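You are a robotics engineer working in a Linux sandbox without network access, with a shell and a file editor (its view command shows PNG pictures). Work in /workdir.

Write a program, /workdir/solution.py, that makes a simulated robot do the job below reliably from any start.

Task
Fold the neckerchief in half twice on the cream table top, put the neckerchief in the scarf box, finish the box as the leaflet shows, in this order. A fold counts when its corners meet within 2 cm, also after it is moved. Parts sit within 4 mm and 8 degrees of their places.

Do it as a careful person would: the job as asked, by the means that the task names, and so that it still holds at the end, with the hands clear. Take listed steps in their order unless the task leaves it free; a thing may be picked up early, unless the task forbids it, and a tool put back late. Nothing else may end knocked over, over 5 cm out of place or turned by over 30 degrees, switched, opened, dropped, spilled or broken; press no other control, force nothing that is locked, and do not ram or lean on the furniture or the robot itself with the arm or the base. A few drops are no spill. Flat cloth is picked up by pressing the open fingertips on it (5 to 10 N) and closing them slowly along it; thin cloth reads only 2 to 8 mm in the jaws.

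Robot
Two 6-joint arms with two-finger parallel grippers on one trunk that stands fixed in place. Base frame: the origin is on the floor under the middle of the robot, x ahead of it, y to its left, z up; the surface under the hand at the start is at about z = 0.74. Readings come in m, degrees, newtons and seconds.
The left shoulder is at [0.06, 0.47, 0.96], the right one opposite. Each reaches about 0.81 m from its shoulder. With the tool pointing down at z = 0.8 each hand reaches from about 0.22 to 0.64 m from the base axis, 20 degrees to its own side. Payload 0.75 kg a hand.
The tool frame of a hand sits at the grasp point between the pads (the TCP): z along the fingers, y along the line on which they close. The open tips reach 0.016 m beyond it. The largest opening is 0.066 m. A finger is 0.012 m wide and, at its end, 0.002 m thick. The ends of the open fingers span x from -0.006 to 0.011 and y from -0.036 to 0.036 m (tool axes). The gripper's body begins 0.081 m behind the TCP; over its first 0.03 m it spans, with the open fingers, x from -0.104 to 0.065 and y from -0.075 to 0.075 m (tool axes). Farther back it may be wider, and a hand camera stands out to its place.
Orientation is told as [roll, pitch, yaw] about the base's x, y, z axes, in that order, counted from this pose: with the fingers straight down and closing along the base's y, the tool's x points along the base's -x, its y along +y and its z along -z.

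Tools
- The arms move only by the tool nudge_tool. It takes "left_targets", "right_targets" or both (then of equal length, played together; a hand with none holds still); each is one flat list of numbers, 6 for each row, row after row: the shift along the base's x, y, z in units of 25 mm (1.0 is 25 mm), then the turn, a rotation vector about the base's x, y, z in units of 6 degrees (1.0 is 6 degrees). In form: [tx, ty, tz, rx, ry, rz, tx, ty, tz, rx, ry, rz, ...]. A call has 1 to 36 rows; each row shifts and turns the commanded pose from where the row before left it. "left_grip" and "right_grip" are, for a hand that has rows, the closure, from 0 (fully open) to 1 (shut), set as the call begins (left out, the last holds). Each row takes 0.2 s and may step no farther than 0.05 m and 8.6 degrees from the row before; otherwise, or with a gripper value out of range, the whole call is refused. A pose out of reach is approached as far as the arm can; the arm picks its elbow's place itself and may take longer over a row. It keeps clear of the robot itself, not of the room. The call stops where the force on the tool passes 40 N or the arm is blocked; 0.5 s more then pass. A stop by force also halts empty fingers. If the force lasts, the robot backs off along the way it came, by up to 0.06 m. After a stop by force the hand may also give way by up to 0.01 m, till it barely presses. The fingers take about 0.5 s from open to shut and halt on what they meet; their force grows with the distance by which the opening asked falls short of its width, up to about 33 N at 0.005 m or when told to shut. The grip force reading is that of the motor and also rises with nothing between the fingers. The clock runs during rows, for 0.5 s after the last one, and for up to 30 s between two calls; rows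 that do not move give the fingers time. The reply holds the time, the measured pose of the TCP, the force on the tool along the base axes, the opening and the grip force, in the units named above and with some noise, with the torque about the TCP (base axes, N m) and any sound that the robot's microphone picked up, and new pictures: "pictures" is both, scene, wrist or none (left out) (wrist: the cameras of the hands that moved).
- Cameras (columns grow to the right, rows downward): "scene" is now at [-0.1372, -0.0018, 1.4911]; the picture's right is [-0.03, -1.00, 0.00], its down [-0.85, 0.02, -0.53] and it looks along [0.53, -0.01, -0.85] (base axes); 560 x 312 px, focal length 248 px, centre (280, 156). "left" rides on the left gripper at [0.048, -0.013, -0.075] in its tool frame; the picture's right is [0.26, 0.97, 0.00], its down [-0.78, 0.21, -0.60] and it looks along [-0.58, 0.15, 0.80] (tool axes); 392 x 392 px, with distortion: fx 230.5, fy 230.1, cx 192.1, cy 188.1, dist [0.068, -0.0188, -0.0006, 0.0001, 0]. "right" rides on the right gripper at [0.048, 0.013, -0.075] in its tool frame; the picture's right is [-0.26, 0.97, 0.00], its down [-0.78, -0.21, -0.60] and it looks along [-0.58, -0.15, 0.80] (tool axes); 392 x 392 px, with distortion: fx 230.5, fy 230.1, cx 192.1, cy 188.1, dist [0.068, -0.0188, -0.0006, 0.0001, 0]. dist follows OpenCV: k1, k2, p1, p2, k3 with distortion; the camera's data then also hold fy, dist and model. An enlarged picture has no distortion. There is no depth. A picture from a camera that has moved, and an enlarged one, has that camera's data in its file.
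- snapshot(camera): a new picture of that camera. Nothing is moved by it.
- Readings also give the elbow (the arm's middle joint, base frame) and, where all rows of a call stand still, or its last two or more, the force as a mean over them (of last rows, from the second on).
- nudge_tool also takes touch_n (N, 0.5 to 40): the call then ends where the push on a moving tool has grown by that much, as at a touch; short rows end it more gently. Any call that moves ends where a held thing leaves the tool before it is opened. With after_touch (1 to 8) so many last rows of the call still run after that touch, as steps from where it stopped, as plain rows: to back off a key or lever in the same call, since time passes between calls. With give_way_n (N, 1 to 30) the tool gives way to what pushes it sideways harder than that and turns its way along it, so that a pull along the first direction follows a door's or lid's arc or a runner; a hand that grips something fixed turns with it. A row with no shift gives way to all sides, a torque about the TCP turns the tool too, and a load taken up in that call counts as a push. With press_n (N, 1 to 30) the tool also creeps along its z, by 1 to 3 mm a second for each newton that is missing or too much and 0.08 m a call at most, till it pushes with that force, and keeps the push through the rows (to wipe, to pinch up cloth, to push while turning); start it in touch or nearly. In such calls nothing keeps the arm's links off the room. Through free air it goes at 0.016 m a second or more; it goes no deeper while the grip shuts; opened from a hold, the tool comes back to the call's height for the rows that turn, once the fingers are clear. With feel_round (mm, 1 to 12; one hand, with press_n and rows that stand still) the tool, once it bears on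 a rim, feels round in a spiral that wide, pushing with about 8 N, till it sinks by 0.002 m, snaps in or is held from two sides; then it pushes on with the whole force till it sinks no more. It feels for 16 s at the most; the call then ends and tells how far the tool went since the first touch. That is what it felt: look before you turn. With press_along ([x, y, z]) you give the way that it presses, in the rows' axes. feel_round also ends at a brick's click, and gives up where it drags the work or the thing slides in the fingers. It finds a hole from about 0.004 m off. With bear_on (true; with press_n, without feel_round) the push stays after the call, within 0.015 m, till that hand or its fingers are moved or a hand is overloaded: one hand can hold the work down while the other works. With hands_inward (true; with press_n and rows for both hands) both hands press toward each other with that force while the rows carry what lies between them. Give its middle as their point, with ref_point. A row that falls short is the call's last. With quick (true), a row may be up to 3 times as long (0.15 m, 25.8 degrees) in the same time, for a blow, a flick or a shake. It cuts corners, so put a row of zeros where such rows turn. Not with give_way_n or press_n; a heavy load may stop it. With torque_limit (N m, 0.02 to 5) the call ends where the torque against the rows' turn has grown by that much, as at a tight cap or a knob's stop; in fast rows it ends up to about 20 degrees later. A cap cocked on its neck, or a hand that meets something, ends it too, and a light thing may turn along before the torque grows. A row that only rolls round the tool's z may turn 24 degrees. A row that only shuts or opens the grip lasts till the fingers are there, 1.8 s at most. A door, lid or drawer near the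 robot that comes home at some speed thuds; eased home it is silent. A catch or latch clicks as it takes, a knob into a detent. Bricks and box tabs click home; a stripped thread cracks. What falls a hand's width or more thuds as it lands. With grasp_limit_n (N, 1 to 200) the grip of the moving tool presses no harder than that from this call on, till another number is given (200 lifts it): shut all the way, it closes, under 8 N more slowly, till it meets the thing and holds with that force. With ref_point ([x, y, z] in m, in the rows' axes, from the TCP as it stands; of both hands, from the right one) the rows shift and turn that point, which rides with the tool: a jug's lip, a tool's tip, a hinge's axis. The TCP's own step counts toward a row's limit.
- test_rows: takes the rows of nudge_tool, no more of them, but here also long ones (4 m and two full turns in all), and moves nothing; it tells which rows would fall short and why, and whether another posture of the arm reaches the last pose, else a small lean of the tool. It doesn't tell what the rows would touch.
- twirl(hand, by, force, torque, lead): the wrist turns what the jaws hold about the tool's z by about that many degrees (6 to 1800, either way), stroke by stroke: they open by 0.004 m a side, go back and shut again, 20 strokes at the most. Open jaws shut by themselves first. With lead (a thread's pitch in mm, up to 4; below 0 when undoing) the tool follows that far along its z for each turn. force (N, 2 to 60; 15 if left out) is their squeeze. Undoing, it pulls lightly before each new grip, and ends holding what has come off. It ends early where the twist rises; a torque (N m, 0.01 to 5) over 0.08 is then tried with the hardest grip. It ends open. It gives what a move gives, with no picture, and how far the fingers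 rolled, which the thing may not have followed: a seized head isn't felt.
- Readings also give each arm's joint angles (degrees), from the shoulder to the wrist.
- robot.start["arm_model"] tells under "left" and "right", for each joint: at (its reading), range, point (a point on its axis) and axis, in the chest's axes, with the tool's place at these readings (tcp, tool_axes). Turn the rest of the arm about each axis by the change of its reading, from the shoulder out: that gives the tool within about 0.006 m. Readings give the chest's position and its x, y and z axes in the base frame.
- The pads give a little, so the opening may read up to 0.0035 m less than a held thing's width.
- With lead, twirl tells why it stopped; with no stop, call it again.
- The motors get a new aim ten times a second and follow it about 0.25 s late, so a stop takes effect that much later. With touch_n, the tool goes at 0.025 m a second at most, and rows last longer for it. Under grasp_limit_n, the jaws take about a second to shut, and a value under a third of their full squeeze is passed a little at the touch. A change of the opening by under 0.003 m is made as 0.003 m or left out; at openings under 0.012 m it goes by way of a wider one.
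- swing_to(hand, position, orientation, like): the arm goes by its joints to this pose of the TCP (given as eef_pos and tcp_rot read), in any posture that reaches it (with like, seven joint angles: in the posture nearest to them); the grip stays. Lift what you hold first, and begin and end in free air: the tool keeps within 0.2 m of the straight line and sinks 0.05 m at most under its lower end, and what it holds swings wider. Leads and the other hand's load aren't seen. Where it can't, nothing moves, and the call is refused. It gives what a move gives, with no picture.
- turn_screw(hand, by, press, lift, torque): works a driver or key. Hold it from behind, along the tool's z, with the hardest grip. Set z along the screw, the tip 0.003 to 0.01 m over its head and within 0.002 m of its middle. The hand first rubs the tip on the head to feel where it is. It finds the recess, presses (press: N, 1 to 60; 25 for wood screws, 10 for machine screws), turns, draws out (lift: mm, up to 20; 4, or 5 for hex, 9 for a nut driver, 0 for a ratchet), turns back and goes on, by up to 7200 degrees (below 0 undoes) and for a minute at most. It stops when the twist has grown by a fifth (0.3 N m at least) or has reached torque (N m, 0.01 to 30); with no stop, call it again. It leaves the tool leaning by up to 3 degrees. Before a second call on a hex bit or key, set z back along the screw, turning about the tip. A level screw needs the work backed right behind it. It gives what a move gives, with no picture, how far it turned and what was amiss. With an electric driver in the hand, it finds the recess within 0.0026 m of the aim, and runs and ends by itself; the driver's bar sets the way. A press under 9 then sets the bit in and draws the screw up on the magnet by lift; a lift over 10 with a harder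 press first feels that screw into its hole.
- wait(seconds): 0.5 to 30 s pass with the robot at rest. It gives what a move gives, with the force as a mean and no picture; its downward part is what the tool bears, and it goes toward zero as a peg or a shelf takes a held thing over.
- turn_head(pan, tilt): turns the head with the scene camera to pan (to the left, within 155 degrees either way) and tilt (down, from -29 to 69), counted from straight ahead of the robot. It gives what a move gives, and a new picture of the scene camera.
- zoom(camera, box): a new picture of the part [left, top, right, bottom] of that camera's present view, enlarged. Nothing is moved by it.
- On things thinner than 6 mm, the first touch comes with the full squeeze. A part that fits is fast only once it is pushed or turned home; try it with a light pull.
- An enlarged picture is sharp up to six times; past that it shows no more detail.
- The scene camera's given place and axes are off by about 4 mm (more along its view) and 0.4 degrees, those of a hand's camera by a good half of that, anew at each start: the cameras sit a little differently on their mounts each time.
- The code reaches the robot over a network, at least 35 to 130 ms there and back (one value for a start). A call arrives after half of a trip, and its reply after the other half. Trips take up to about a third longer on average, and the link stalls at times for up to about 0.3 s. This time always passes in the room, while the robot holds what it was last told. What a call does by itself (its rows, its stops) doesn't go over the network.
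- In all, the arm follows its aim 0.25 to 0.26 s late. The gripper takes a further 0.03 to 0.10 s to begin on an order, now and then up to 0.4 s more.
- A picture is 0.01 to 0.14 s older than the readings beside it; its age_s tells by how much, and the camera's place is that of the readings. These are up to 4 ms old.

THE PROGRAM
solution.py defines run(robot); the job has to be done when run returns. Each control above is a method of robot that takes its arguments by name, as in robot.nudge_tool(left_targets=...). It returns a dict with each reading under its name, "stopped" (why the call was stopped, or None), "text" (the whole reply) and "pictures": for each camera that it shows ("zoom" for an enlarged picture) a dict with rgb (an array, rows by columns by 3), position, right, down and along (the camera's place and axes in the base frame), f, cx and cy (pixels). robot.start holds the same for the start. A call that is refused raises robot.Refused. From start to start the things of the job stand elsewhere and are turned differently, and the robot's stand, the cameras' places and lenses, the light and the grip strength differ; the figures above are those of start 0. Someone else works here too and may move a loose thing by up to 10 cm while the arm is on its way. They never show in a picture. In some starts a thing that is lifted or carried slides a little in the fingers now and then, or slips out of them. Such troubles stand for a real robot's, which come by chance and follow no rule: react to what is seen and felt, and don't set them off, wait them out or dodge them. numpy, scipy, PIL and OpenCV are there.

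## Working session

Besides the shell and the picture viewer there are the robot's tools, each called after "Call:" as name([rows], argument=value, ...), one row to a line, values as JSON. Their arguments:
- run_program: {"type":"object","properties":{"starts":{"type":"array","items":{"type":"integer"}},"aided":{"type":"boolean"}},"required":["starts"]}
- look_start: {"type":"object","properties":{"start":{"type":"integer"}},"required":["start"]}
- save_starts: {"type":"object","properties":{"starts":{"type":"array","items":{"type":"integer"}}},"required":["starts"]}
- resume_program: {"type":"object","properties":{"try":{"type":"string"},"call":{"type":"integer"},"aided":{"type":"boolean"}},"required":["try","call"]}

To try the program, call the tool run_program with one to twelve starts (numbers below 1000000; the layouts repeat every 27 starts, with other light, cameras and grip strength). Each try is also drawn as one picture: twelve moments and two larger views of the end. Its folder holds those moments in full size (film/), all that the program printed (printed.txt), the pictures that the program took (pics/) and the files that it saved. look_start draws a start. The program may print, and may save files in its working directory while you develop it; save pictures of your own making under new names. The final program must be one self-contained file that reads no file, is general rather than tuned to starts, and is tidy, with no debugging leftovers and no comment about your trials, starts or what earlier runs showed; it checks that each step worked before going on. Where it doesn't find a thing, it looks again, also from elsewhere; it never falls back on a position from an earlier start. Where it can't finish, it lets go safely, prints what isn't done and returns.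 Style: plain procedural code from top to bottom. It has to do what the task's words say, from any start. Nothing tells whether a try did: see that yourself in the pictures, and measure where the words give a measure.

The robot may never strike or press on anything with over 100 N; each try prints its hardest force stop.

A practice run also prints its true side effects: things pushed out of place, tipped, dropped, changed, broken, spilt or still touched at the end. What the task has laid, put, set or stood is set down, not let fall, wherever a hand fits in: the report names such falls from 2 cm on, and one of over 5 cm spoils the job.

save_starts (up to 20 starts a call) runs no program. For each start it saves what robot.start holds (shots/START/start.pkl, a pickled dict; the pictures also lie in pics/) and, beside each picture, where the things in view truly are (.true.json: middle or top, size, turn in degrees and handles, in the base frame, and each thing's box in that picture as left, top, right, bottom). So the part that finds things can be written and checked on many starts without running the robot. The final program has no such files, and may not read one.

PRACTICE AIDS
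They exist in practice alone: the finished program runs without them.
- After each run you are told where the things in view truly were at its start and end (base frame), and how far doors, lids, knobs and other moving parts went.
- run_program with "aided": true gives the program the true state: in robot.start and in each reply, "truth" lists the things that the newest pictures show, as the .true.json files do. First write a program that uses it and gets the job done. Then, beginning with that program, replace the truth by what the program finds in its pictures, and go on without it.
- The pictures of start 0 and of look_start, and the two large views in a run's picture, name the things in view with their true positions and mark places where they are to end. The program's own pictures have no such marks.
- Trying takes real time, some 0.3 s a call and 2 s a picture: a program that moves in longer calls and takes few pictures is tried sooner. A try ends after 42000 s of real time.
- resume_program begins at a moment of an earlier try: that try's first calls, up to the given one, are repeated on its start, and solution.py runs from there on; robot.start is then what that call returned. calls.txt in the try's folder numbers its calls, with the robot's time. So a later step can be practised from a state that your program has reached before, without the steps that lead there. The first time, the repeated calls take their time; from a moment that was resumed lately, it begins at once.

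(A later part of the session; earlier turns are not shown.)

```bash
cd /workdir; cat dev/p5_lid.py dev/p2_calib.py
```

```text
# ---------------------------------------------------------------- the lid

RIBBON, KNOT = 0.025, 0.027                 # widths; the knot's is along the lid's long side
LID_HOME = BOX_HIGH + 0.002 - LID_HIGH      # height of the lid's rim when it sits on the box


def lid_marks(eye):
    """Points on the edges of the lid's navy fields that show well from `eye`, and points just inside these."""
    length, width, _ = SHAPES["lid"][0]
    marks = [(x, RIBBON / 2, 0, 1) for x in np.arange(0.03, length - 0.01, 0.008)]
    marks += [(RIBBON / 2, y, 1, 0) for y in np.arange(0.08, width - 0.005, 0.006)]
    marks += [(x, width, 0, -1) for x in np.arange(0.025, length - 0.01, 0.012)]
    marks += [(length, y, -1, 0) for y in np.arange(0.025, width - 0.01, 0.012)]
    marks = np.vstack([np.array(marks) * [a, b, a, b] for a in (1, -1) for b in (1, -1)])
    outer = (abs(marks[:, :2]) == [length, width]).any(1)
    marks = marks[~outer | (((eye[:2] - marks[:, :2]) * marks[:, 2:]).sum(1) > 0)]
    top = np.full(len(marks), LID_HIGH)
    return np.c_[marks[:, :2], top], np.c_[marks[:, :2] + 0.001 * marks[:, 2:], top]


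def fit_lid(view, T, spread, reaches_px):
    """The lid's frame, from a guess T and the spread of its errors (turns, shifts); None if it isn't there."""
    red, blue, _ = colour(view)
    rgb = view["rgb"] / W[view["camera"]]["tint"]
    points, inner = lid_marks(apply(np.linalg.inv(T), view["T"][:3, 3]))
    x = np.zeros(6)
    for reach in reaches_px:
        pixels = project(view, apply(nudged(T, x), points))
        normal = project(view, apply(nudged(T, x), inner)) - pixels
        along = project(view, apply(nudged(T, x), points + np.cross(inner - points, UP))) - pixels
        along /= np.linalg.norm(along, axis=1, keepdims=True)
        normal -= along * (normal * along).sum(1, keepdims=True)
        normal /= np.linalg.norm(normal, axis=1, keepdims=True)
        steps = np.arange(-reach - 3, reach + 3.01, 0.5)
        lines = pixels[:, None] + normal[:, None] * steps[:, None]
        blueness, warmth, inside = sample(blue - red, lines), sample(rgb[..., 0] - 0.5 * rgb[..., 2], lines), in_picture(view, lines)
        fits = (blueness[:, 12:] > 0.35) & (blueness[:, :-12] < 0.15) & (warmth[:, :-12] > 0.15) & inside[:, 12:] & inside[:, :-12]
        fall = (warmth[:, 5:-7] - warmth[:, 7:-5]) * fits
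        found = np.flatnonzero(fall.max(1) > 0.02)
        if len(found) < 25:
            return None
        best = fall[found] * (fall[found] > 0.6 * fall[found].max(1, keepdims=True))
        best *= abs(np.arange(fall.shape[1]) - fall[found].argmax(1)[:, None]) < 5
        seen = pixels[found] + normal[found] * (best @ steps[6:-6] / best.sum(1))[:, None]

        def misses(x):
            return ((project(view, apply(nudged(T, x), points[found])) - seen) * normal[found]).sum(1)
        x = least_squares(lambda x: np.r_[misses(x), x / spread], x, loss="soft_l1", f_scale=reach / 6, x_scale=spread).x
    note("fit_lid", view["camera"], len(found), "%.2f" % np.median(abs(misses(x))), np.degrees(x[:3]), x[3:] * 1000)
    return nudged(T, x) if np.median(abs(misses(x))) < 0.7 else None


def over_box(xy):
    return clearance([above(xy, 0.0)], carton_blocks("box")) < 0.11


def locate_lid():
    """The lid's frame wherever it lies, on the table or on the box; None if it isn't seen."""
    place = find_carton("lid", look())
    if place is None:
        return None
    view = look_at(carton_corners("lid", place), 0.05)
    if not over_box(place):
        return fit_lid(view, flat_frame(place), [1e-4, 1e-4, 0.1, 0.01, 0.01, 1e-4], (15, 8, 4, 3))
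    middle = on_level(view, project(view, above(place, LID_HIGH)), LID_HIGH + LID_HOME)
    return fit_lid(view, flat_frame([*middle[:2], place[2]], LID_HOME), [0.1, 0.1, 0.1, 0.02, 0.02, 0.015], (20, 10, 5, 3))


def lid_in_hand(hand, held, spread=(0.05, 0.005, 0.03, 0.004, 0.004, 0.001)):
    """The lid's frame in the tool's, as the hand's camera shows it; None if it isn't where it should be."""
    view = hand_view(hand)
    dump("lid", (view, pose(hand) @ held))
    T = fit_lid(view, pose(hand) @ held, spread, (20, 10, 5, 3))
    return None if T is None else np.linalg.inv(pose(hand)) @ T


def knot_grips(hand, lid):
    """The tool's poses on the knot that the arm can take, best first."""
    poses = []
    for yaw in (90, -90):
        for lean in (0, 10, -10, 20, -20, 30, -30):
            T = lid @ tool_pose([0, 0, LID_HIGH + 0.005 + 0.00015 * abs(lean)], yaw, lean)
            if reaches(hand, T) and reaches(hand, shifted(T, UP * 0.07)):
                poses.append((abs(lean) / 10 + abs(solve_arm(hand, T)[5]), T))
                break
    return [T for _, T in sorted(poses, key=lambda choice: choice[0])]


def take_lid(hand, lid, T):
    """Grips the lid by its knot. Gives the lid's frame in the tool's, or None."""
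    grip = np.linalg.inv(lid) @ T
    over_all(hand, shifted(T, UP * 0.06), grips={hand: 0.05}, rest=2, pictures="wrist")
    seen = lid_in_hand(hand, np.linalg.inv(pose(hand)) @ lid, (0.003, 0.003, 0.02, 0.004, 0.004, 0.002))
    if seen is None or gap(pose(hand) @ seen, lid)[0] > 0.01:
        return None
    T = pose(hand) @ seen @ grip
    glide({hand: [shifted(T, UP * 0.025)]}, step=0.015, rest=1)
    settle({hand: shifted(T, UP * 0.025)})
    glide({hand: [T]}, step=0.008, rest=1)
    settle({hand: T}, 0.0015)
    still([hand], 5, {hand: 0}, grasp_limit_n=30)
    note("knot", opening(hand), W["reply"][hand + "_gripper_force"])
    if not holds(hand, KNOT):
        still([hand], 3, {hand: 0.05})
        back_off(hand, 0.06)
        return None
    return np.linalg.inv(grip)


def carry_lid(hand, held, frames, step=0.02):
    """Takes the lid through these frames. Gives its frame in the tool's, seen anew, or None if it is gone."""
    glide({hand: [T @ np.linalg.inv(held) for T in frames]}, step=step, rest=2, pictures="wrist")
    if not holds(hand, KNOT):
        return None
    seen = lid_in_hand(hand, held)
    return held if seen is None else seen


def lid_to_middle(hand, held):
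    """Lays the lid, lengthwise like the box, on the middle of the table, where both hands reach it."""
    lid = pose(hand) @ held
    start = np.r_[lid[:2, 3], bearing(lid[:, 0])]
    goal = np.array([0.355, max(0.0, W["box"][1] + 0.29), 0.0])
    yaw = outward(hand, start) + wrap(bearing(np.cross(pose(hand)[:3, 1], UP)) - outward(hand, start))
    goal[2] = start[2] + (wrap(-start[2], 180) if hand == "right" else -90 - yaw if yaw < 45 else 90 - yaw)
    if hand == "right":
        frames = [flat_frame(place, max(lid[2, 3] - W["table"], BOX_HIGH) + 0.018) for place in (start, goal)]
    else:                                   # it turns where it is clear of the robot
        first, last = np.r_[0.41, start[1:]], np.array([0.41, (start[1] + goal[1]) / 2, goal[2]])
        frames = [flat_frame(place, 0.025) for place in (start, first, (first + last) / 2, last, goal)]
    held = carry_lid(hand, held, frames)
    if held is not None:
        set_down(hand, held, goal)


def put_lid_on(held):
    hand = "right"
    lid = pose(hand) @ held
    start = np.r_[lid[:2, 3], bearing(lid[:, 0])]
    goal = np.r_[W["box"][:2], start[2] + wrap(W["box"][2] - start[2], 180)]
    held = carry_lid(hand, held, [flat_frame(start, BOX_HIGH + 0.022), flat_frame(goal, BOX_HIGH + 0.018)])
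    if held is None:
        return
    if push_home(hand, held, goal, BOX_HIGH, LID_HOME):
        still([hand], 3, {hand: 0.045})
        back_off(hand, 0.06)
    else:
        lid_to_middle(hand, held)


def close_box():
    for attempt in range(10):
        survey()
        lid = locate_lid()
        if lid is None:
            continue
        place = lid[:2, 3]
        note("lid", lid[:3, 3], np.degrees(lid[2, :2]))
        if over_box(place) and abs(lid[2, 3] - W["table"] - LID_HOME) < 0.007 and lid[2, 2] > np.cos(np.radians(1.6)):
            return
        hand = "right" if dist(place, shoulder("right")[:2]) < 0.62 and knot_grips("right", lid) else "left"
        if not knot_grips(hand, lid):
            raise Trouble("the lid cannot be reached")
        box = locate_carton("box")[0] if hand == "right" and not over_box(place) else None
        held = take_lid(hand, lid, knot_grips(hand, lid)[0])
        if held is not None and box is not None:
            W["box"] = box
            put_lid_on(held)
        elif held is not None:
            lid_to_middle(hand, held)
    raise Trouble("the lid is not on the box")


# ---------------------------------------------------------------- box and lid, and calibration on them

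def block(length, width, low, high):
    return np.array([[x * length / 2, y * width / 2, z] for z in (low, high)
                     for x, y in ((1, 1), (-1, 1), (-1, -1), (1, -1))])


BOX_HIGH, LID_HIGH = 0.040, 0.022
SHAPES = {"box": block(0.308, 0.248, 0.0, BOX_HIGH), "lid": block(0.318, 0.258, 0.0, LID_HIGH)}


def find_carton(name, view):
    """The rough place (x, y, yaw of the long side) of the box or the lid, or None."""
    half, cell, low = SHAPES[name][0, :2], 0.005, np.array([0.0, -1.0])
    rgb, seen = plan_of(view, low, (0.95, 1.0), SHAPES[name][-1, 2], cell)
    dark = navy(view, rgb) if name == "lid" else np.clip(-colour(view, rgb, 0.5)[2] - 0.2, 0, 1)
    dark = np.where(seen, dark, 0.3).astype(np.float32)
    grid = np.stack(np.mgrid[-48:49, -48:49], -1) * cell
    best = (0.45, None)
    for yaw in range(-90, 90, 3):
        out = (abs(grid @ np.array([heading(yaw), heading(yaw + 90)]).T) - half).max(-1)
        around = (out > 0.012) & (out < 0.025) if name == "lid" else (out > 0.02) & (out < 0.03)
        parts = ([(out < -0.003, 1.0), (around, -1.0)] if name == "lid" else
                 [((out > -0.008) & (out < 0.002), 1.0), (out < -0.03, -1.0), (around, -0.3)])
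        pattern = sum(weight * part / part.sum() for part, weight in parts).astype(np.float32)
        score = cv2.filter2D(dark, -1, pattern)
        at = np.unravel_index(score.argmax(), score.shape)
        if score[at] > best[0]:
            best = score[at], np.r_[low + np.array(at) * cell, yaw]
    return best[1]


def outline_edges(view, corners, reach, T=None):
    """Points where the picture steps from navy to light, sought within `reach` pixels of a block's outline.

    Each row: the edge's two corners, the share of the way between them, the pixel and the outward normal.
    """
    T = view["T"] if T is None else T
    if "edges" not in view:
        red, blue, _ = colour(view)
        view["edges"] = blue - red, view["rgb"] @ np.array([0.6, 0.4, 0.0]) / W[view["camera"]]["tint"][1]
    blueness, lightness = view["edges"]
    local = (corners - T[:3, 3]) @ T[:3, :3]
    hull = ConvexHull(local[:, :2] / np.maximum(local[:, 2:], 1e-3), qhull_options="QJ").vertices
    share, along = np.linspace(0.04, 0.96, 24)[:, None], np.arange(-reach - 3, reach + 3.01, 0.5)
    found = []
    for a, b in zip(hull, np.roll(hull, -1)):
        if dist(corners[a], corners[b]) < 0.1:
            continue
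        points = corners[a] * (1 - share) + corners[b] * share
        pixels = project(view, points, T)
        tangent = project(view, points + 1e-3 * (corners[b] - corners[a]), T) - pixels
        normal = tangent[:, ::-1] * [1, -1] / np.maximum(np.linalg.norm(tangent, axis=1, keepdims=True), 1e-9)
        lines = pixels[:, None] + normal[:, None] * along[:, None]
        blue, light, inside = sample(blueness, lines), sample(lightness, lines), in_picture(view, lines)
        fits = (light[:, :-12] < 0.6 * light[:, 12:]) & (abs(blue[:, 12:]) < 0.25) & (light[:, 12:] > 0.4)
        if view["camera"] != "scene":       # the black fingers are no carton
            fits &= blue[:, :-12] > 0.3
        rise = (light[:, 7:-5] - light[:, 5:-7]) * (fits & inside[:, :-12] & inside[:, 12:])
        for i in np.flatnonzero(rise.max(1) > 0.06):
            j = rise[i].argmax() + 6
            profile = light[i, j - 5:j + 6]
            profile = np.clip((profile - profile[0]) / max(profile[-1] - profile[0], 0.05), -0.3, 1.3)
            edge = along[j + 5] - (profile[1:] + profile[:-1]).sum() / 4
            found.append([a, b, share[i, 0], *(pixels[i] + normal[i] * edge), *normal[i]])
    return np.array(found).reshape(-1, 7)


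def edge_misses(view, corners, edges, T=None):
    points = corners[edges[:, 0].astype(int)] * (1 - edges[:, 2:3]) + corners[edges[:, 1].astype(int)] * edges[:, 2:3]
    return ((project(view, points, T) - edges[:, 3:5]) * edges[:, 5:]).sum(1)


def carton_corners(name, place, table=None):
    return apply(flat_frame(place, 0.0 if table is None else table - W["table"]), SHAPES[name])


def locate_carton(name):
    """The exact place of the box or the lid on the table, from the head camera; None if it isn't seen."""
    place = find_carton(name, look())
    if place is None:
        return None, None
    view = look_at(carton_corners(name, place), 0.04)
    for reach in (25, 12, 5, 3):
        edges = outline_edges(view, carton_corners(name, place), reach)
        if len(edges) < 30:
            return None, None
        place = least_squares(lambda p: edge_misses(view, carton_corners(name, p), edges), place,
                              loss="soft_l1", f_scale=reach / 8, x_scale=[1e-3, 1e-3, 0.3]).x
    return place, view


def nudged(T, x):
    return T @ frame(x[3:], turn(x[:3]))


def match_outline(view, corners):
    """Edge points of a block in a hand's picture whose camera place is only roughly known."""
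    x, spread = np.zeros(6), np.array([0.05] * 3 + [0.01] * 3)
    for reach in (35, 25, 15, 8, 4, 3):
        edges = outline_edges(view, corners, reach, nudged(view["T"], x))
        if len(edges) < 20:
            return None
        x = least_squares(lambda x: np.r_[edge_misses(view, corners, edges, nudged(view["T"], x)),
                                          x / spread * reach / 8], x, loss="soft_l1", f_scale=reach / 10).x
    return edges if np.median(abs(edge_misses(view, corners, edges, nudged(view["T"], x)))) < 0.4 else None


def aimed_pose(hand, target, yaw, lean, distance):
    """A pose whose camera, from that distance, has the target in the part of its picture that the fingers leave free."""
    R = tool_pose(np.zeros(3), yaw, lean)[:3, :3]
    sight = R @ unit([-0.35, 0.09 * SIDE[hand], 0.98])
    return frame(target - distance * sight - R @ [0.048, -0.013 * SIDE[hand], -0.075], R)


def survey_poses(hand, target):
    """Eight unlike postures from which the hand's camera sees the target."""
    poses = []
    for yaw, lean in ((-100, 15), (-70, -15), (-35, 15), (0, -10), (20, 20), (45, -20), (75, 25), (100, -10)):
        for distance, less in ((0.36, 0), (0.32, 0), (0.36, 10), (0.32, 10), (0.36, -10), (0.3, 20), (0.3, -20)):
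            T = aimed_pose(hand, target, yaw * SIDE[hand], lean - less, distance)
            x, y, z = T[:3, 3]
            if 0.16 < x < 0.55 and y * SIDE[hand] > 0.1 and z > W["table"] + 0.16 and reaches(hand, T):
                poses.append(T)
                break
    return poses


def adjust(views):
    """Fits the joint offsets, the cameras' mounts, the table's height and both cartons' places to the views."""
    arm = [0.015, 0.01, 0.015, 0.04, 0.04, 0.06] + [0.004] * 3 + [0.002] * 3 + [0.002, 0.002, 1e-6] + [0.005] * 3
    spread = np.r_[arm * 2, [0.007] * 3 + [0.005] * 3, [0.02, 0.02, 3.0] * 2, 0.005]
    start = np.r_[np.zeros(42), W["box"], W["lid"], W["table"]]

    def unpack(z):
        x = start + z * spread
        errors = {"scene": {"mount": nudged(np.eye(4), x[36:42])}}
        for hand, part in zip(HANDS, (x[:18], x[18:36])):
            errors[hand] = {"offsets": part[:6], "mount": nudged(np.eye(4), part[6:12]),
                            "base": nudged(frame(shoulder(hand)), part[12:]) @ frame(-shoulder(hand))}
        return errors, {"box": x[42:45], "lid": x[45:48]}, x[48]

    def misses(z):
        errors, places, table = unpack(z)
        corners = {name: carton_corners(name, place, table) for name, place in places.items()}
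        return np.concatenate([edge_misses(view, corners[name], edges, camera_frame(view, errors[view["camera"]]))
                               for view, name, edges in views] + [0.6 * z])

    z = np.zeros(len(start))
    for reach in (4, 3, None):
        z = least_squares(misses, z, loss="soft_l1", f_scale=0.5, max_nfev=15).x
        errors, places, table = unpack(z)
        if reach:
            views = [(view, name, outline_edges(view, carton_corners(name, places[name], table), reach,
                                                camera_frame(view, errors[view["camera"]])))
                     for view, name in {(id(view), name): (view, name) for view, _, _ in views for name in places}.values()]
    for camera, found in errors.items():
        W[camera].update(found)
    W.update(places, table=table)
    return float(np.median(abs(misses(z)))), sum(len(edges) for _, _, edges in views)


def lay_out():
    """Notes where the table begins, and the y on which the cloth is spread: between box and lid, ahead of the robot."""
    W["middle"] = W["box"][1] + 0.385
    free = carton_corners("box", W["box"])[:, 1].max() + 0.23, carton_corners("lid", W["lid"])[:, 1].min() - 0.23
    W["cloth middle"] = float(np.clip(0.0, *free) if free[0] < free[1] else np.mean(free))
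    W["fold line"] = float(max(np.clip(free[1], -0.075, -0.045), free[0] - 0.025))
    W["cloth high"] = 0.05
    view = look()
    red, blue, light = colour(view, plan_of(view, (0.2, W["middle"] - 0.2), (0.3, W["middle"] + 0.3), 0.0, 0.004)[0])
    cream = ((np.hypot(red, blue) < 0.12) & (light > -0.4)).mean(1) > 0.3
    W["near"] = 0.2 + 0.004 * int(np.flatnonzero(np.r_[True, ~cream[:-5]]).max())


def calibrate():
    """Looks at the box and the lid with all three cameras, and from that finds how the readings are off."""
    target = {"left": "lid", "right": "box"}
    for attempt in range(4):
        park(*HANDS)
        head = W["robot"].turn_head(pan=(0, 0, 6, -6)[attempt], tilt=(44, 48, 50, 50)[attempt])
        learn_tint(view_of(head["pictures"]["scene"], "scene"))
        views = []
        for name in SHAPES:
            place, view = locate_carton(name)
            if place is not None:
                W[name] = place
                views.append((view, name, outline_edges(view, carton_corners(name, place), 6)))
        if len(views) < 2:
            continue
        tours = {hand: survey_poses(hand, above(W[target[hand]], 0.02)) for hand in HANDS}
        seen = {hand: 0 for hand in HANDS}
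        for k in range(max(map(len, tours.values()))):
            goals = {hand: tour[k] for hand, tour in tours.items() if k < len(tour)}
            swing(goals, rest=3, pictures="wrist", grips={hand: JAWS for hand in goals})
            for hand in goals:
                view, name = hand_view(hand), target[hand]
                if k == 0:
                    learn_tint(view)
                edges = match_outline(view, carton_corners(name, W[name]))
                if edges is not None:
                    views.append((view, name, edges))
                    seen[hand] += 1
        park(*HANDS)
        again = {name: locate_carton(name)[0] for name in SHAPES}
        if any(place is None or dist(place[:2], W[name][:2]) > 0.002 for name, place in again.items()):
            continue
        if min(seen.values()) < 5:
            continue
        miss, count = adjust(views)
        note("calibrated", seen, miss, count)
        if miss < 0.4 and count > 500:
            lay_out()
            return
    raise Trouble("the box and the lid were not seen clearly")
```

```bash
cd /workdir; cat dev/p6_print.py dev/off.py; cat tmp/gl.py tmp/gifts.py tmp/sum.py
```

```text
# ---------------------------------------------------------------- reading the neckerchief's print

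CLOTH = 0.39                                # length of a side
LYING = 0.002                               # height of the cloth's upper face on the table
CELL = 0.002


def ink_of_print(u, v):
    """The print at the distances u and v from two edges: 1 is white, 0 red and -1 blue."""
    inside = np.minimum(np.minimum(u, CLOTH - u), np.minimum(v, CLOTH - v))
    i, j = np.round((u - CLOTH / 2) / 0.03), np.round((v - CLOTH / 2) / 0.03)
    off = abs(u - CLOTH / 2 - 0.03 * i) + abs(v - CLOTH / 2 - 0.03 * j)
    dots = np.where((i + j) % 2, off < 0.008, 0.6 * (off < 0.0035)) * (inside > 0.06)
    return dots + (abs(inside - 0.0172) < 0.0033) - 1.0 * (abs(inside - 0.0455) < 0.0055)


def soft_print(blur):
    """The blurred print, one cell a millimetre."""
    if ("print", blur) not in W:
        u, v = (np.mgrid[:round(CLOTH * 1000), :round(CLOTH * 1000)] + 0.5) / 1000
        W["print", blur] = cv2.GaussianBlur(ink_of_print(u, v).astype(np.float32), (0, 0), blur * 1000)
    return W["print", blur]


def cloth_plan(view, low, high, height=LYING, cell=CELL):
    """The inks that a picture shows between two corners of the table, redrawn from above."""
    fine, seen = plan_of(view, low, np.asarray(high) + 1e-6, height, cell / 2)
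    red, blue, light = colour(view, fine, 0.5)
    if view["camera"] != "scene":           # the black fingers hide what is behind them
        seen &= cv2.dilate(((light < -1.1) & (red < 0.3) & (blue < 0.3)).astype(np.uint8), np.ones((5, 5))) == 0
    ink = np.clip((0.8 - red) / 0.6, 0, 1) * np.clip((0.28 - blue) / 0.08, -1, 1)
    rows, columns = np.array(ink.shape) // 2 * 2
    ink, red, seen, dark = (cv2.resize(part[:rows, :columns].astype(np.float32), (columns // 2, rows // 2), interpolation=cv2.INTER_AREA)
                            for part in (ink * seen, cloth_red(view, fine) & seen, seen, light < -0.9))
    return {"ink": ink, "red": red > 0.5, "seen": seen > 0.9, "dark": dark, "low": np.asarray(low) + cell / 4, "cell": cell}


def plan_at(plan, points, blur):
    """The blurred ink at these points of the table, and how well they are seen."""
    if blur not in plan:
        plan[blur] = [cv2.GaussianBlur(plan[part].astype(np.float32), (0, 0), blur / plan["cell"]) for part in ("ink", "seen")]
    return [map_coordinates(part, ((points - plan["low"]) / plan["cell"]).T, order=1) for part in plan[blur]]


def print_misses(plan, sheet, uv, blur):
    """How the plan differs from the print at the cloth points uv, laid out by sheet = (corner, way of u, way of v)."""
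    ink, seen = plan_at(plan, on_sheet(sheet, uv), blur)
    due = map_coordinates(soft_print(blur + 0.0003), uv.T * 1000 - 0.5, order=1, mode="nearest")
    return (ink - seen * due) / max(np.linalg.norm(seen * due), 1e-3) + (seen.mean() < 0.4) / np.sqrt(len(uv))


def on_sheet(sheet, uv):
    return sheet[0] + np.asarray(uv, float) @ sheet[1:]


def patch(u_range, v_range):
    return np.mgrid[u_range[0]:u_range[1]:0.0025, v_range[0]:v_range[1]:0.0025].reshape(2, -1).T


def fit_print(plan, sheet, uv, blurs=(0.003, 0.0015)):
    """Shifts, turns and shears the sheet till its print matches the plan at uv; gives it with what is left over."""
    middle = uv.mean(0)

    def laid(x):
        ways = np.array([heading(x[2]) * x[4], heading(x[3]) * x[5]])
        return np.vstack([x[:2] - middle @ ways, ways])
    x = guess = np.r_[on_sheet(sheet, middle), bearing(sheet[1]), bearing(sheet[2]), 1.0, 1.0]
    for blur in blurs:
        x = least_squares(lambda x: np.r_[print_misses(plan, laid(x), uv, blur), (x - guess) * [12, 12, 0.008, 0.008, 2, 2]], x,
                          x_scale=[1e-3, 1e-3, 1.0, 1.0, 0.02, 0.02], max_nfev=12).x
    return laid(x), float((print_misses(plan, laid(x), uv, blurs[-1]) ** 2).sum())


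CORNER_PATCH = patch((0.006, 0.085), (0.006, 0.085))


def find_corners(plan, limit=0.5):
    """The cloth's corners that lie flat and in sight, clearest first: (sheet, how badly the print matches)."""
    ink = cv2.GaussianBlur(plan["ink"], (0, 0), 0.002 / plan["cell"])
    reach = int(0.1 / plan["cell"])
    grid = np.stack(np.mgrid[-reach:reach + 1, -reach:reach + 1], -1) * plan["cell"]
    halves = {1: [], -1: []}
    for angle in range(0, 360, 6):
        for side, misses in halves.items():
            u, v = grid @ heading(angle), grid @ heading(angle + 90 * side)
            used = ((v > 0.005) & (v < np.minimum(u, 0.062)) & (u < 0.085)).astype(np.float32)
            due = used * map_coordinates(soft_print(0.0023), [u * 1000, v * 1000], order=1, mode="nearest")
            misses.append(1 + (cv2.filter2D(ink * ink, -1, used) - 2 * cv2.filter2D(ink, -1, due)) / (due ** 2).sum())
    first, second = np.array(halves[1]), np.array(halves[-1])
    both = np.array([first + np.roll(second, -k, 0) + 0.02 * abs(k - 15) for k in range(12, 19)])
    best = both.min((0, 1)) / 2
    fits = []
    while best.min() < limit + 0.25 and len(fits) < 8:
        i, j = np.unravel_index(best.argmin(), best.shape)
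        k, angle = np.unravel_index(both[:, :, i, j].argmin(), both.shape[:2])
        sheet = np.array([plan["low"] + plan["cell"] * np.array([i, j]), heading(6 * angle), heading(6 * (angle + 12 + k))])
        fits.append(fit_print(plan, sheet, CORNER_PATCH))
        cv2.circle(best, (int(j), int(i)), int(0.035 / plan["cell"]), 9.0, -1)
    corners = []
    for sheet, miss in sorted(fits, key=lambda fit: fit[1]):
        if miss < limit and abs(sheet[1] @ sheet[2]) < 0.42 and all(dist(sheet[0], other[0]) > 0.025 for other, _ in corners):
            corners.append((sheet, miss))
    return corners


NODES = np.linspace(0.03, CLOTH - 0.03, 7)  # the print is followed from node to node


def node_patch(node):
    return patch(*np.clip(NODES[list(node), None] + [-0.045, 0.045], [0.006, 0.08], [CLOTH - 0.08, CLOTH - 0.006]))


def follow_print(plan, corner):
    """How the cloth lies as far as its print can be followed from a corner: a sheet for each node (i, j)."""
    sheets, waiting, tried = {}, [(0.0, (0, 0), corner)], []
    while waiting:
        waiting.sort(key=lambda entry: -entry[0])
        _, node, guess = waiting.pop()
        if node in sheets or tried.count(node) > 1:
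            continue
        tried.append(node)
        sheet, miss = fit_print(plan, guess, node_patch(node), (0.004, 0.002))
        uv = NODES[list(node)]
        if miss < 0.3 and dist(on_sheet(sheet, uv), on_sheet(guess, uv)) < 0.01 and abs(sheet[1] @ sheet[2]) < 0.45:
            sheets[node] = sheet
            waiting += [(miss, (node[0] + i, node[1] + j), sheet) for i, j in ((1, 0), (0, 1), (-1, 0), (0, -1))
                        if 0 <= node[0] + i < len(NODES) and 0 <= node[1] + j < len(NODES)]
    return sheets


def flipped(sheet):
    return sheet[[0, 2, 1]]


def follow_edge(plan, sheet):
    """How the border lies as far as it can be followed from a corner along its first edge: (length, sheet)."""
    found = [(0.04, sheet)]
    for u in np.arange(0.06, 0.33, 0.02):
        fit, miss = fit_print(plan, found[-1][1], patch((u - 0.03, u + 0.03), (0.006, 0.056)), (0.004, 0.002))
        if miss < 0.25 and dist(on_sheet(fit, (u, 0.02)), on_sheet(found[-1][1], (u, 0.02))) < 0.012:
            found.append((u, np.array([on_sheet(fit, (u, 0)) - u * unit(fit[1]), unit(fit[1]), fit[2]])))
        elif u > found[-1][0] + 0.07:
            break
    return found[1:]


def flat_part(plan, corners):
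    """The largest part of the cloth that can be followed from one of its corners."""
    best = {}
    for corner in corners:
        if all(dist(on_sheet(sheet, NODES[list(node)]), corner[0]) > 0.06 for node, sheet in best.items()):
            best = max(best, follow_print(plan, corner), key=len)
    return best


def by_edges(sheets):
    """The same sheets four times, told from each edge in turn; the next edge begins where this one ends."""
    edges = [sheets]
    for _ in range(3):
        edges.append({(j, len(NODES) - 1 - i): np.array([on_sheet(sheet, (CLOTH, 0)), sheet[2], -sheet[1]])
                      for (i, j), sheet in edges[-1].items()})
    return edges


def cloth_middle():
    """The y on which the cloth is spread: between box and lid, and as nearly ahead of the robot as can be."""
    return W["cloth middle"]


def see_cloth():
    """The plan of the table's middle, from the head camera."""
    low, high = np.array([0.2, cloth_middle() - 0.3]), np.array([0.68, cloth_middle() + 0.3])
    view = look_at([above((x, y), 0.0) for x in (low[0] + 0.02, high[0]) for y in (low[1], high[1])], 0.0)
    plan = cloth_plan(view, low, high)
    plan["view"] = view  # DEV
    return plan


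def cloth_outline(plan):
    """The outline of the largest piece of cloth in the plan, as cells and as a filled mask."""
    filled = np.zeros(plan["red"].shape, np.uint8)
    closed = cv2.morphologyEx(plan["red"].astype(np.uint8), cv2.MORPH_CLOSE, cv2.getStructuringElement(cv2.MORPH_ELLIPSE, (11, 11)))
    outlines = cv2.findContours(closed, cv2.RETR_EXTERNAL, cv2.CHAIN_APPROX_NONE)[0]
    if not outlines or max(map(cv2.contourArea, outlines)) * plan["cell"] ** 2 < 0.002:
        raise Trouble("the neckerchief is not in sight")
    outline = max(outlines, key=cv2.contourArea)
    return outline[:, 0, ::-1], cv2.drawContours(filled, [outline], -1, 1, -1)


def edge_spots(plan, way):
    """Places where the white stripe runs along the cloth's outline, farthest in this way first: (xy, way of the stripe)."""
    filled = cloth_outline(plan)[1]
    depth = cv2.distanceTransform(filled, cv2.DIST_L2, 5) * plan["cell"]
    cells = np.argwhere((depth > 0.011) & (depth < 0.021))
    white = np.maximum(plan["ink"], 0) * (depth > 0.004)
    steps = np.linspace(-0.022, 0.022, 12)[:, None] / plan["cell"]
    ways = COMPASS[:18]
    lines = [np.moveaxis(cells[:, None] + steps * along, -1, 0) for along in ways]
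    stripe = np.array([map_coordinates(white, line, order=1).mean(1) for line in lines])
    on_cloth = np.array([np.minimum(map_coordinates(depth, line, order=1).min(1) / 0.006, 1) for line in lines])
    scores = 0.05 * np.minimum(stripe / 0.6, 1) + 0.03 * on_cloth + cells @ way * plan["cell"]
    spots = []
    for k in np.argsort(-scores.max(0)):
        xy = plan["low"] + cells[k] * plan["cell"]
        if len(spots) < 8 and all(dist(xy, other) > 0.03 for other, _ in spots):
            spots.append((xy, ways[scores[:, k].argmax()]))
    return spots
"""offline helper: from off import *"""
import glob,pickle,json,sys
for _p in sorted(glob.glob('/workdir/dev/p[1-7]*.py')): exec(compile(open(_p).read(),_p,'exec'))
np.set_printoptions(precision=3,suppress=True,linewidth=200)
def note(*a): print(*a)
def mark(*a): pass
def dump(*a): pass
def meet(*a): pass
def loadpic(base):
    p=json.load(open(base+'.json')); p['rgb']=cv2.imread(base+'.png')[...,::-1].copy()
    for k in('position','right','down','along'): p[k]=np.array(p[k])
    return p
def start(s):
    d=pickle.load(open(f'/workdir/shots/{s}/start.pkl','rb'))
    W.update(reply=d,table=.74,scene={'mount':np.eye(4)}); load_arms(d)
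    v=view_of(d['pictures']['scene'],'scene'); learn_tint(v); W['overview']=v
    T={t['name']:t for t in json.load(open(f'/workdir/shots/{s}/pics/000_scene.true.json'))['things'] if 'centre' in t}
    return v,T
def load(f):
    obj,st,T=pickle.load(open(f,'rb')); W.update(st); return obj,T
def montage(path,ims,cols,sc=1):
    ims=[cv2.resize(np.ascontiguousarray(i),None,fx=sc,fy=sc,interpolation=cv2.INTER_AREA if sc<1 else cv2.INTER_CUBIC) if sc!=1 else i for i in ims]
    ims=[np.dstack([i]*3) if i.ndim==2 else i for i in ims]
    H=max(i.shape[0] for i in ims); Wd=max(i.shape[1] for i in ims)
    ims=[cv2.copyMakeBorder(np.ascontiguousarray(i),0,H-i.shape[0]+2,0,Wd-i.shape[1]+2,0) for i in ims]
    while len(ims)%cols: ims.append(ims[0]*0)
    cv2.imwrite(path,np.vstack([np.hstack(ims[i:i+cols]) for i in range(0,len(ims),cols)])[...,::-1])
def draw_corners(v,plan,corners,T=None,sc=1.0):
    lo=plan['low']; hi=lo+np.array(plan['ink'].shape)*plan['cell']; c=.0015/sc
    im=plan_of(v,lo,hi,.002,c)[0][::-1,::-1].copy()
    def px(p): q=(np.asarray(p)[:2]-lo)/c; return (int(im.shape[1]-1-q[1]),int(im.shape[0]-1-q[0]))
    for sh,m in corners:
        for k in (1,2): cv2.line(im,px(sh[0]),px(sh[0]+.07*sh[k]),(0,255,0) if m<.5 else (0,160,255),1)
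        cv2.putText(im,'%.2f'%m,px(sh[0]),0,.45,(0,0,0),1)
    if T and 'neckerchief' in T:
        for p in T['neckerchief']['own_corners']: cv2.circle(im,px(p),3,(0,255,255),1)
    return im
def draw_nodes(v,plan,sheets,T=None,sc=1.0):
    im=draw_corners(v,plan,[],T,sc); lo=plan['low']; c=.0015/sc
    def px(p): q=(np.asarray(p)[:2]-lo)/c; return (int(im.shape[1]-1-q[1]),int(im.shape[0]-1-q[0]))
    for n,sh in sheets.items():
        p=on_sheet(sh,NODES[list(n)])
        for k in (1,2): cv2.line(im,px(p-.012*sh[k]),px(p+.012*sh[k]),(0,255,0),1)
    return im
def margins(grips,path,show=True):
    worst={}
    for h in HANDS:
        poses=[bar_poses(grips,*p)[h] for p in path]; q=solve_arm(h,poses[0],None,-30); out=[]
        for A,B in zip(poses,poses[1:]):
            Q=[]
            for t in np.linspace(0,1,7)[1:]:
                q=None if q is None else solve_arm(h,between(A,B,t),q,-60)
                if q is not None: Q.append(np.degrees(q))
            if q is None: out.append((-99,'X')); continue
            Q=np.array(Q); c=clearance(gripper_points(B,0),np.array([PLATE]))
            m=[Q[:,2].min()-20,Q[:,4].min()-8,126-Q[:,4].max(),175-abs(Q[:,5]).max(),175-abs(Q[:,3]).max(),c*1000,70-Q[:,1].max()]
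            out.append((round(min(m)),'espRfPh'[int(np.argmin(m))]))
        if show: print(h,' '.join('%d%s'%o for o in out))
        worst[h]=min(out)
    return worst
def run_dir(r): return '/workdir/runs/%s_start%s'%tuple(r.split('_'))
def zoom_at(d,call):
    """the zoom picture taken at (or last before) this call; W must be loaded"""
    z=[int(l.split()[0]) for l in open(d+'/calls.txt') if l.split()[-1]=='zoom']; P=sorted(glob.glob(d+'/pics/*_zoom.png'),key=lambda f:int(f.split('/')[-1].split('_')[0]))
    k=max(i for i,c in enumerate(z) if c<=call)
    return view_of(loadpic(P[k][:-4]),'scene')
import sys; sys.path.insert(0,'dev')
from off import *
import re
# crops of gifts: RUN_S:call:camera:x:y
ims=[]
for a in sys.argv[3:]:
    r,call,x,y=a.split(':'); d=run_dir(r); load(glob.glob(d+'/*_x.pkl')[0])
    v=zoom_at(d,int(call)); p=project(v,above((float(x),float(y)),.015)).astype(int); h=int(.04/pixel_size(v,above((float(x),float(y)),0)))
    im=cv2.copyMakeBorder(v['rgb'],200,200,200,200,0)[p[1]+200-h:p[1]+200+h,p[0]+200-h:p[0]+200+h]; ims.append(cv2.resize(im,(200,200),interpolation=cv2.INTER_CUBIC))
montage('tmp/a.png',ims,int(sys.argv[1]),float(sys.argv[2]))
import sys; sys.path.insert(0,'dev')
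from off import *
for d in sorted(glob.glob('runs/%s_*'%sys.argv[1]),key=lambda d:int(d.split('start')[1])):
    f=glob.glob(d+'/*_x.pkl')
    if not f: continue
    V,T=load(f[0])
    if len(sys.argv)>2: print(json.dumps(T)[:3500]); break
    b=[t for k,t in T.items() if k=='scarf box'][0]
    B=np.linalg.inv(frame(b['centre'],turn(UP*np.radians(W['box'][2]))))
    o=[]
    for n in GIFTS:
        t=[t for k,t in T.items() if n in k]
        if not t: o.append(n[:5]+' ?'); continue
        t=t[0]; p=apply(B,t['centre']); o.append('%s %+.0f %+.0f z%.1f'%(n[:5],(p[0]-POCKET_ROW)*1000,(p[1]-GIFTS[n][3])*1000,(t['centre'][2]-.74-GIFTS[n][0][2]/2)*1000))
    print(d.split('_')[-1],' | '.join(o))
import sys,glob,re
for d in sorted(glob.glob('/workdir/runs/%s_*'%sys.argv[1]),key=lambda d:int(d.split('start')[1])):
    out=[]; st=''
    L=open(d+'/log.txt').read().split('\n')
    for k,l in enumerate(L):
        w=l.split()
        if len(w)<3: continue
        if w[2]=='STATE' and w[3]=='MEET':
            m=re.findall(r'\((\d+),',l); out.append('[%s %s/%s/%s o%s]'%(w[1],m[0],m[1],w[-1],L[k-1].split()[-1][1:]))
        if w[2]=='STEP': out.append(' '.join(w[3:]).replace('first fold','F1').replace('second fold','F2'))
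        if w[2]=='BOXED' and w[3]=='MEET': out.append('BOX'+w[-1])
        if w[2] in('TROUBLE','EXC','EXC2'): out.append('<%s %s>'%(w[1],' '.join(w[3:])[:110]))
        if 'left the tool' in l: out.append('LOST'+w[1])
        if w[2]=='DONE' and w[3] in('fold_into_box','close_box'): out.append(w[3][:4]+'@'+w[0])
    print(d.split('_')[-1],' '.join(out))
```

```bash
cd /workdir; cat dev/ed.py; grep -h -E "gift_in" runs/095_start*/log.txt | awk '{print $NF, $(NF-0)}' | sort -n | awk '{a[NR]=$1} END {print NR, a[int(NR*.5)], a[int(NR*.9)], a[int(NR*.97)], a[NR]}'; grep -n -E "gift_in scent" runs/095_start*/log.txt | awk '$NF>0.9' | cut -c1-150 | head -20; ls runs/095_start0 | head -40; ls runs/095_start0/pics | wc -l
```

```text
def sub(path,pairs):
    path='/workdir/dev/'+path; s=open(path).read()
    for a,b in pairs:
        if isinstance(a,tuple):
            i=s.index(a[0]); j=s.index(a[1],i) if a[1] else len(s); s=s[:i]+b+s[j:]
        else:
            assert a in s,a; s=s.replace(a,b)
    open(path,'w').write(s)
426 0.39 1.11 1.35 9.00
runs/095_start1/log.txt:230:1030 #507 gift_in scent bottle right None 9.00
runs/095_start2/log.txt:244:1084 #567 gift_in scent bottle right [ 0.345 -0.027 50.501] 1.20
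runs/095_start2/log.txt:249:1113 #589 gift_in scent bottle right [ 0.35  -0.029 54.392] 1.14
runs/095_start2/log.txt:254:1140 #607 gift_in scent bottle right [ 0.351 -0.029 57.797] 1.09
runs/095_start2/log.txt:259:1165 #625 gift_in scent bottle right [ 0.358 -0.031 57.712] 1.08
runs/095_start2/log.txt:264:1189 #642 gift_in scent bottle right [ 0.361 -0.033 60.59 ] 1.07
runs/095_start2/log.txt:269:1212 #659 gift_in scent bottle right [ 0.365 -0.035 61.366] 1.13
runs/095_start2/log.txt:274:1240 #680 gift_in scent bottle right [ 0.372 -0.035 60.984] 1.11
runs/095_start2/log.txt:279:1263 #696 gift_in scent bottle right [ 0.374 -0.037 64.86 ] 1.11
runs/095_start2/log.txt:284:1290 #716 gift_in scent bottle right [ 0.378 -0.038 67.201] 1.07
runs/095_start2/log.txt:290:1317 #736 gift_in scent bottle right [ 0.381 -0.039 64.945] 1.06
runs/095_start6/log.txt:163:673 #414 gift_in scent bottle scene [ 0.518 -0.399 91.93 ] 1.05
runs/095_start9/log.txt:242:1063 #546 gift_in scent bottle scene [ 0.412  0.559 89.683] 0.98
runs/095_start9/log.txt:249:1108 #574 gift_in scent bottle scene [ 0.282 -0.027 46.002] 0.93
runs/095_start9/log.txt:251:1117 #576 gift_in scent bottle right [ 0.279 -0.028 47.161] 1.19
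runs/095_start9/log.txt:256:1147 #596 gift_in scent bottle right [ 0.281 -0.031 49.96 ] 1.22
runs/095_start9/log.txt:261:1175 #616 gift_in scent bottle right [ 0.283 -0.033 51.018] 1.16
runs/095_start9/log.txt:266:1200 #633 gift_in scent bottle right [ 0.287 -0.036 52.99 ] 1.18
runs/095_start9/log.txt:271:1225 #650 gift_in scent bottle right [ 0.291 -0.039 55.72 ] 1.14
runs/095_start9/log.txt:276:1254 #670 gift_in scent bottle right [ 0.298 -0.041 57.077] 1.15
094_state.pkl
113_tip.pkl
133_close_left.pkl
133_tip.pkl
155_state.pkl
156_close_left.pkl
156_close_right.pkl
183_state.pkl
184_close_right.pkl
194_step.pkl
202_state.pkl
203_close_right.pkl
213_step.pkl
221_state.pkl
222_close_left.pkl
222_close_right.pkl
245_state.pkl
246_close_left.pkl
246_close_right.pkl
272_state.pkl
273_close_right.pkl
283_step.pkl
287_close_left.pkl
308_state.pkl
318_boxed.pkl
639_lid.pkl
643_lid.pkl
665_lid.pkl
673_lid.pkl
690_x.pkl
calls.txt
film
film.png
log.txt
mark_092_look.pkl
mark_124_PC.pkl
mark_145_hang1.pkl
mark_153_look.pkl
mark_171_hangA.pkl
mark_181_look.pkl
492
```

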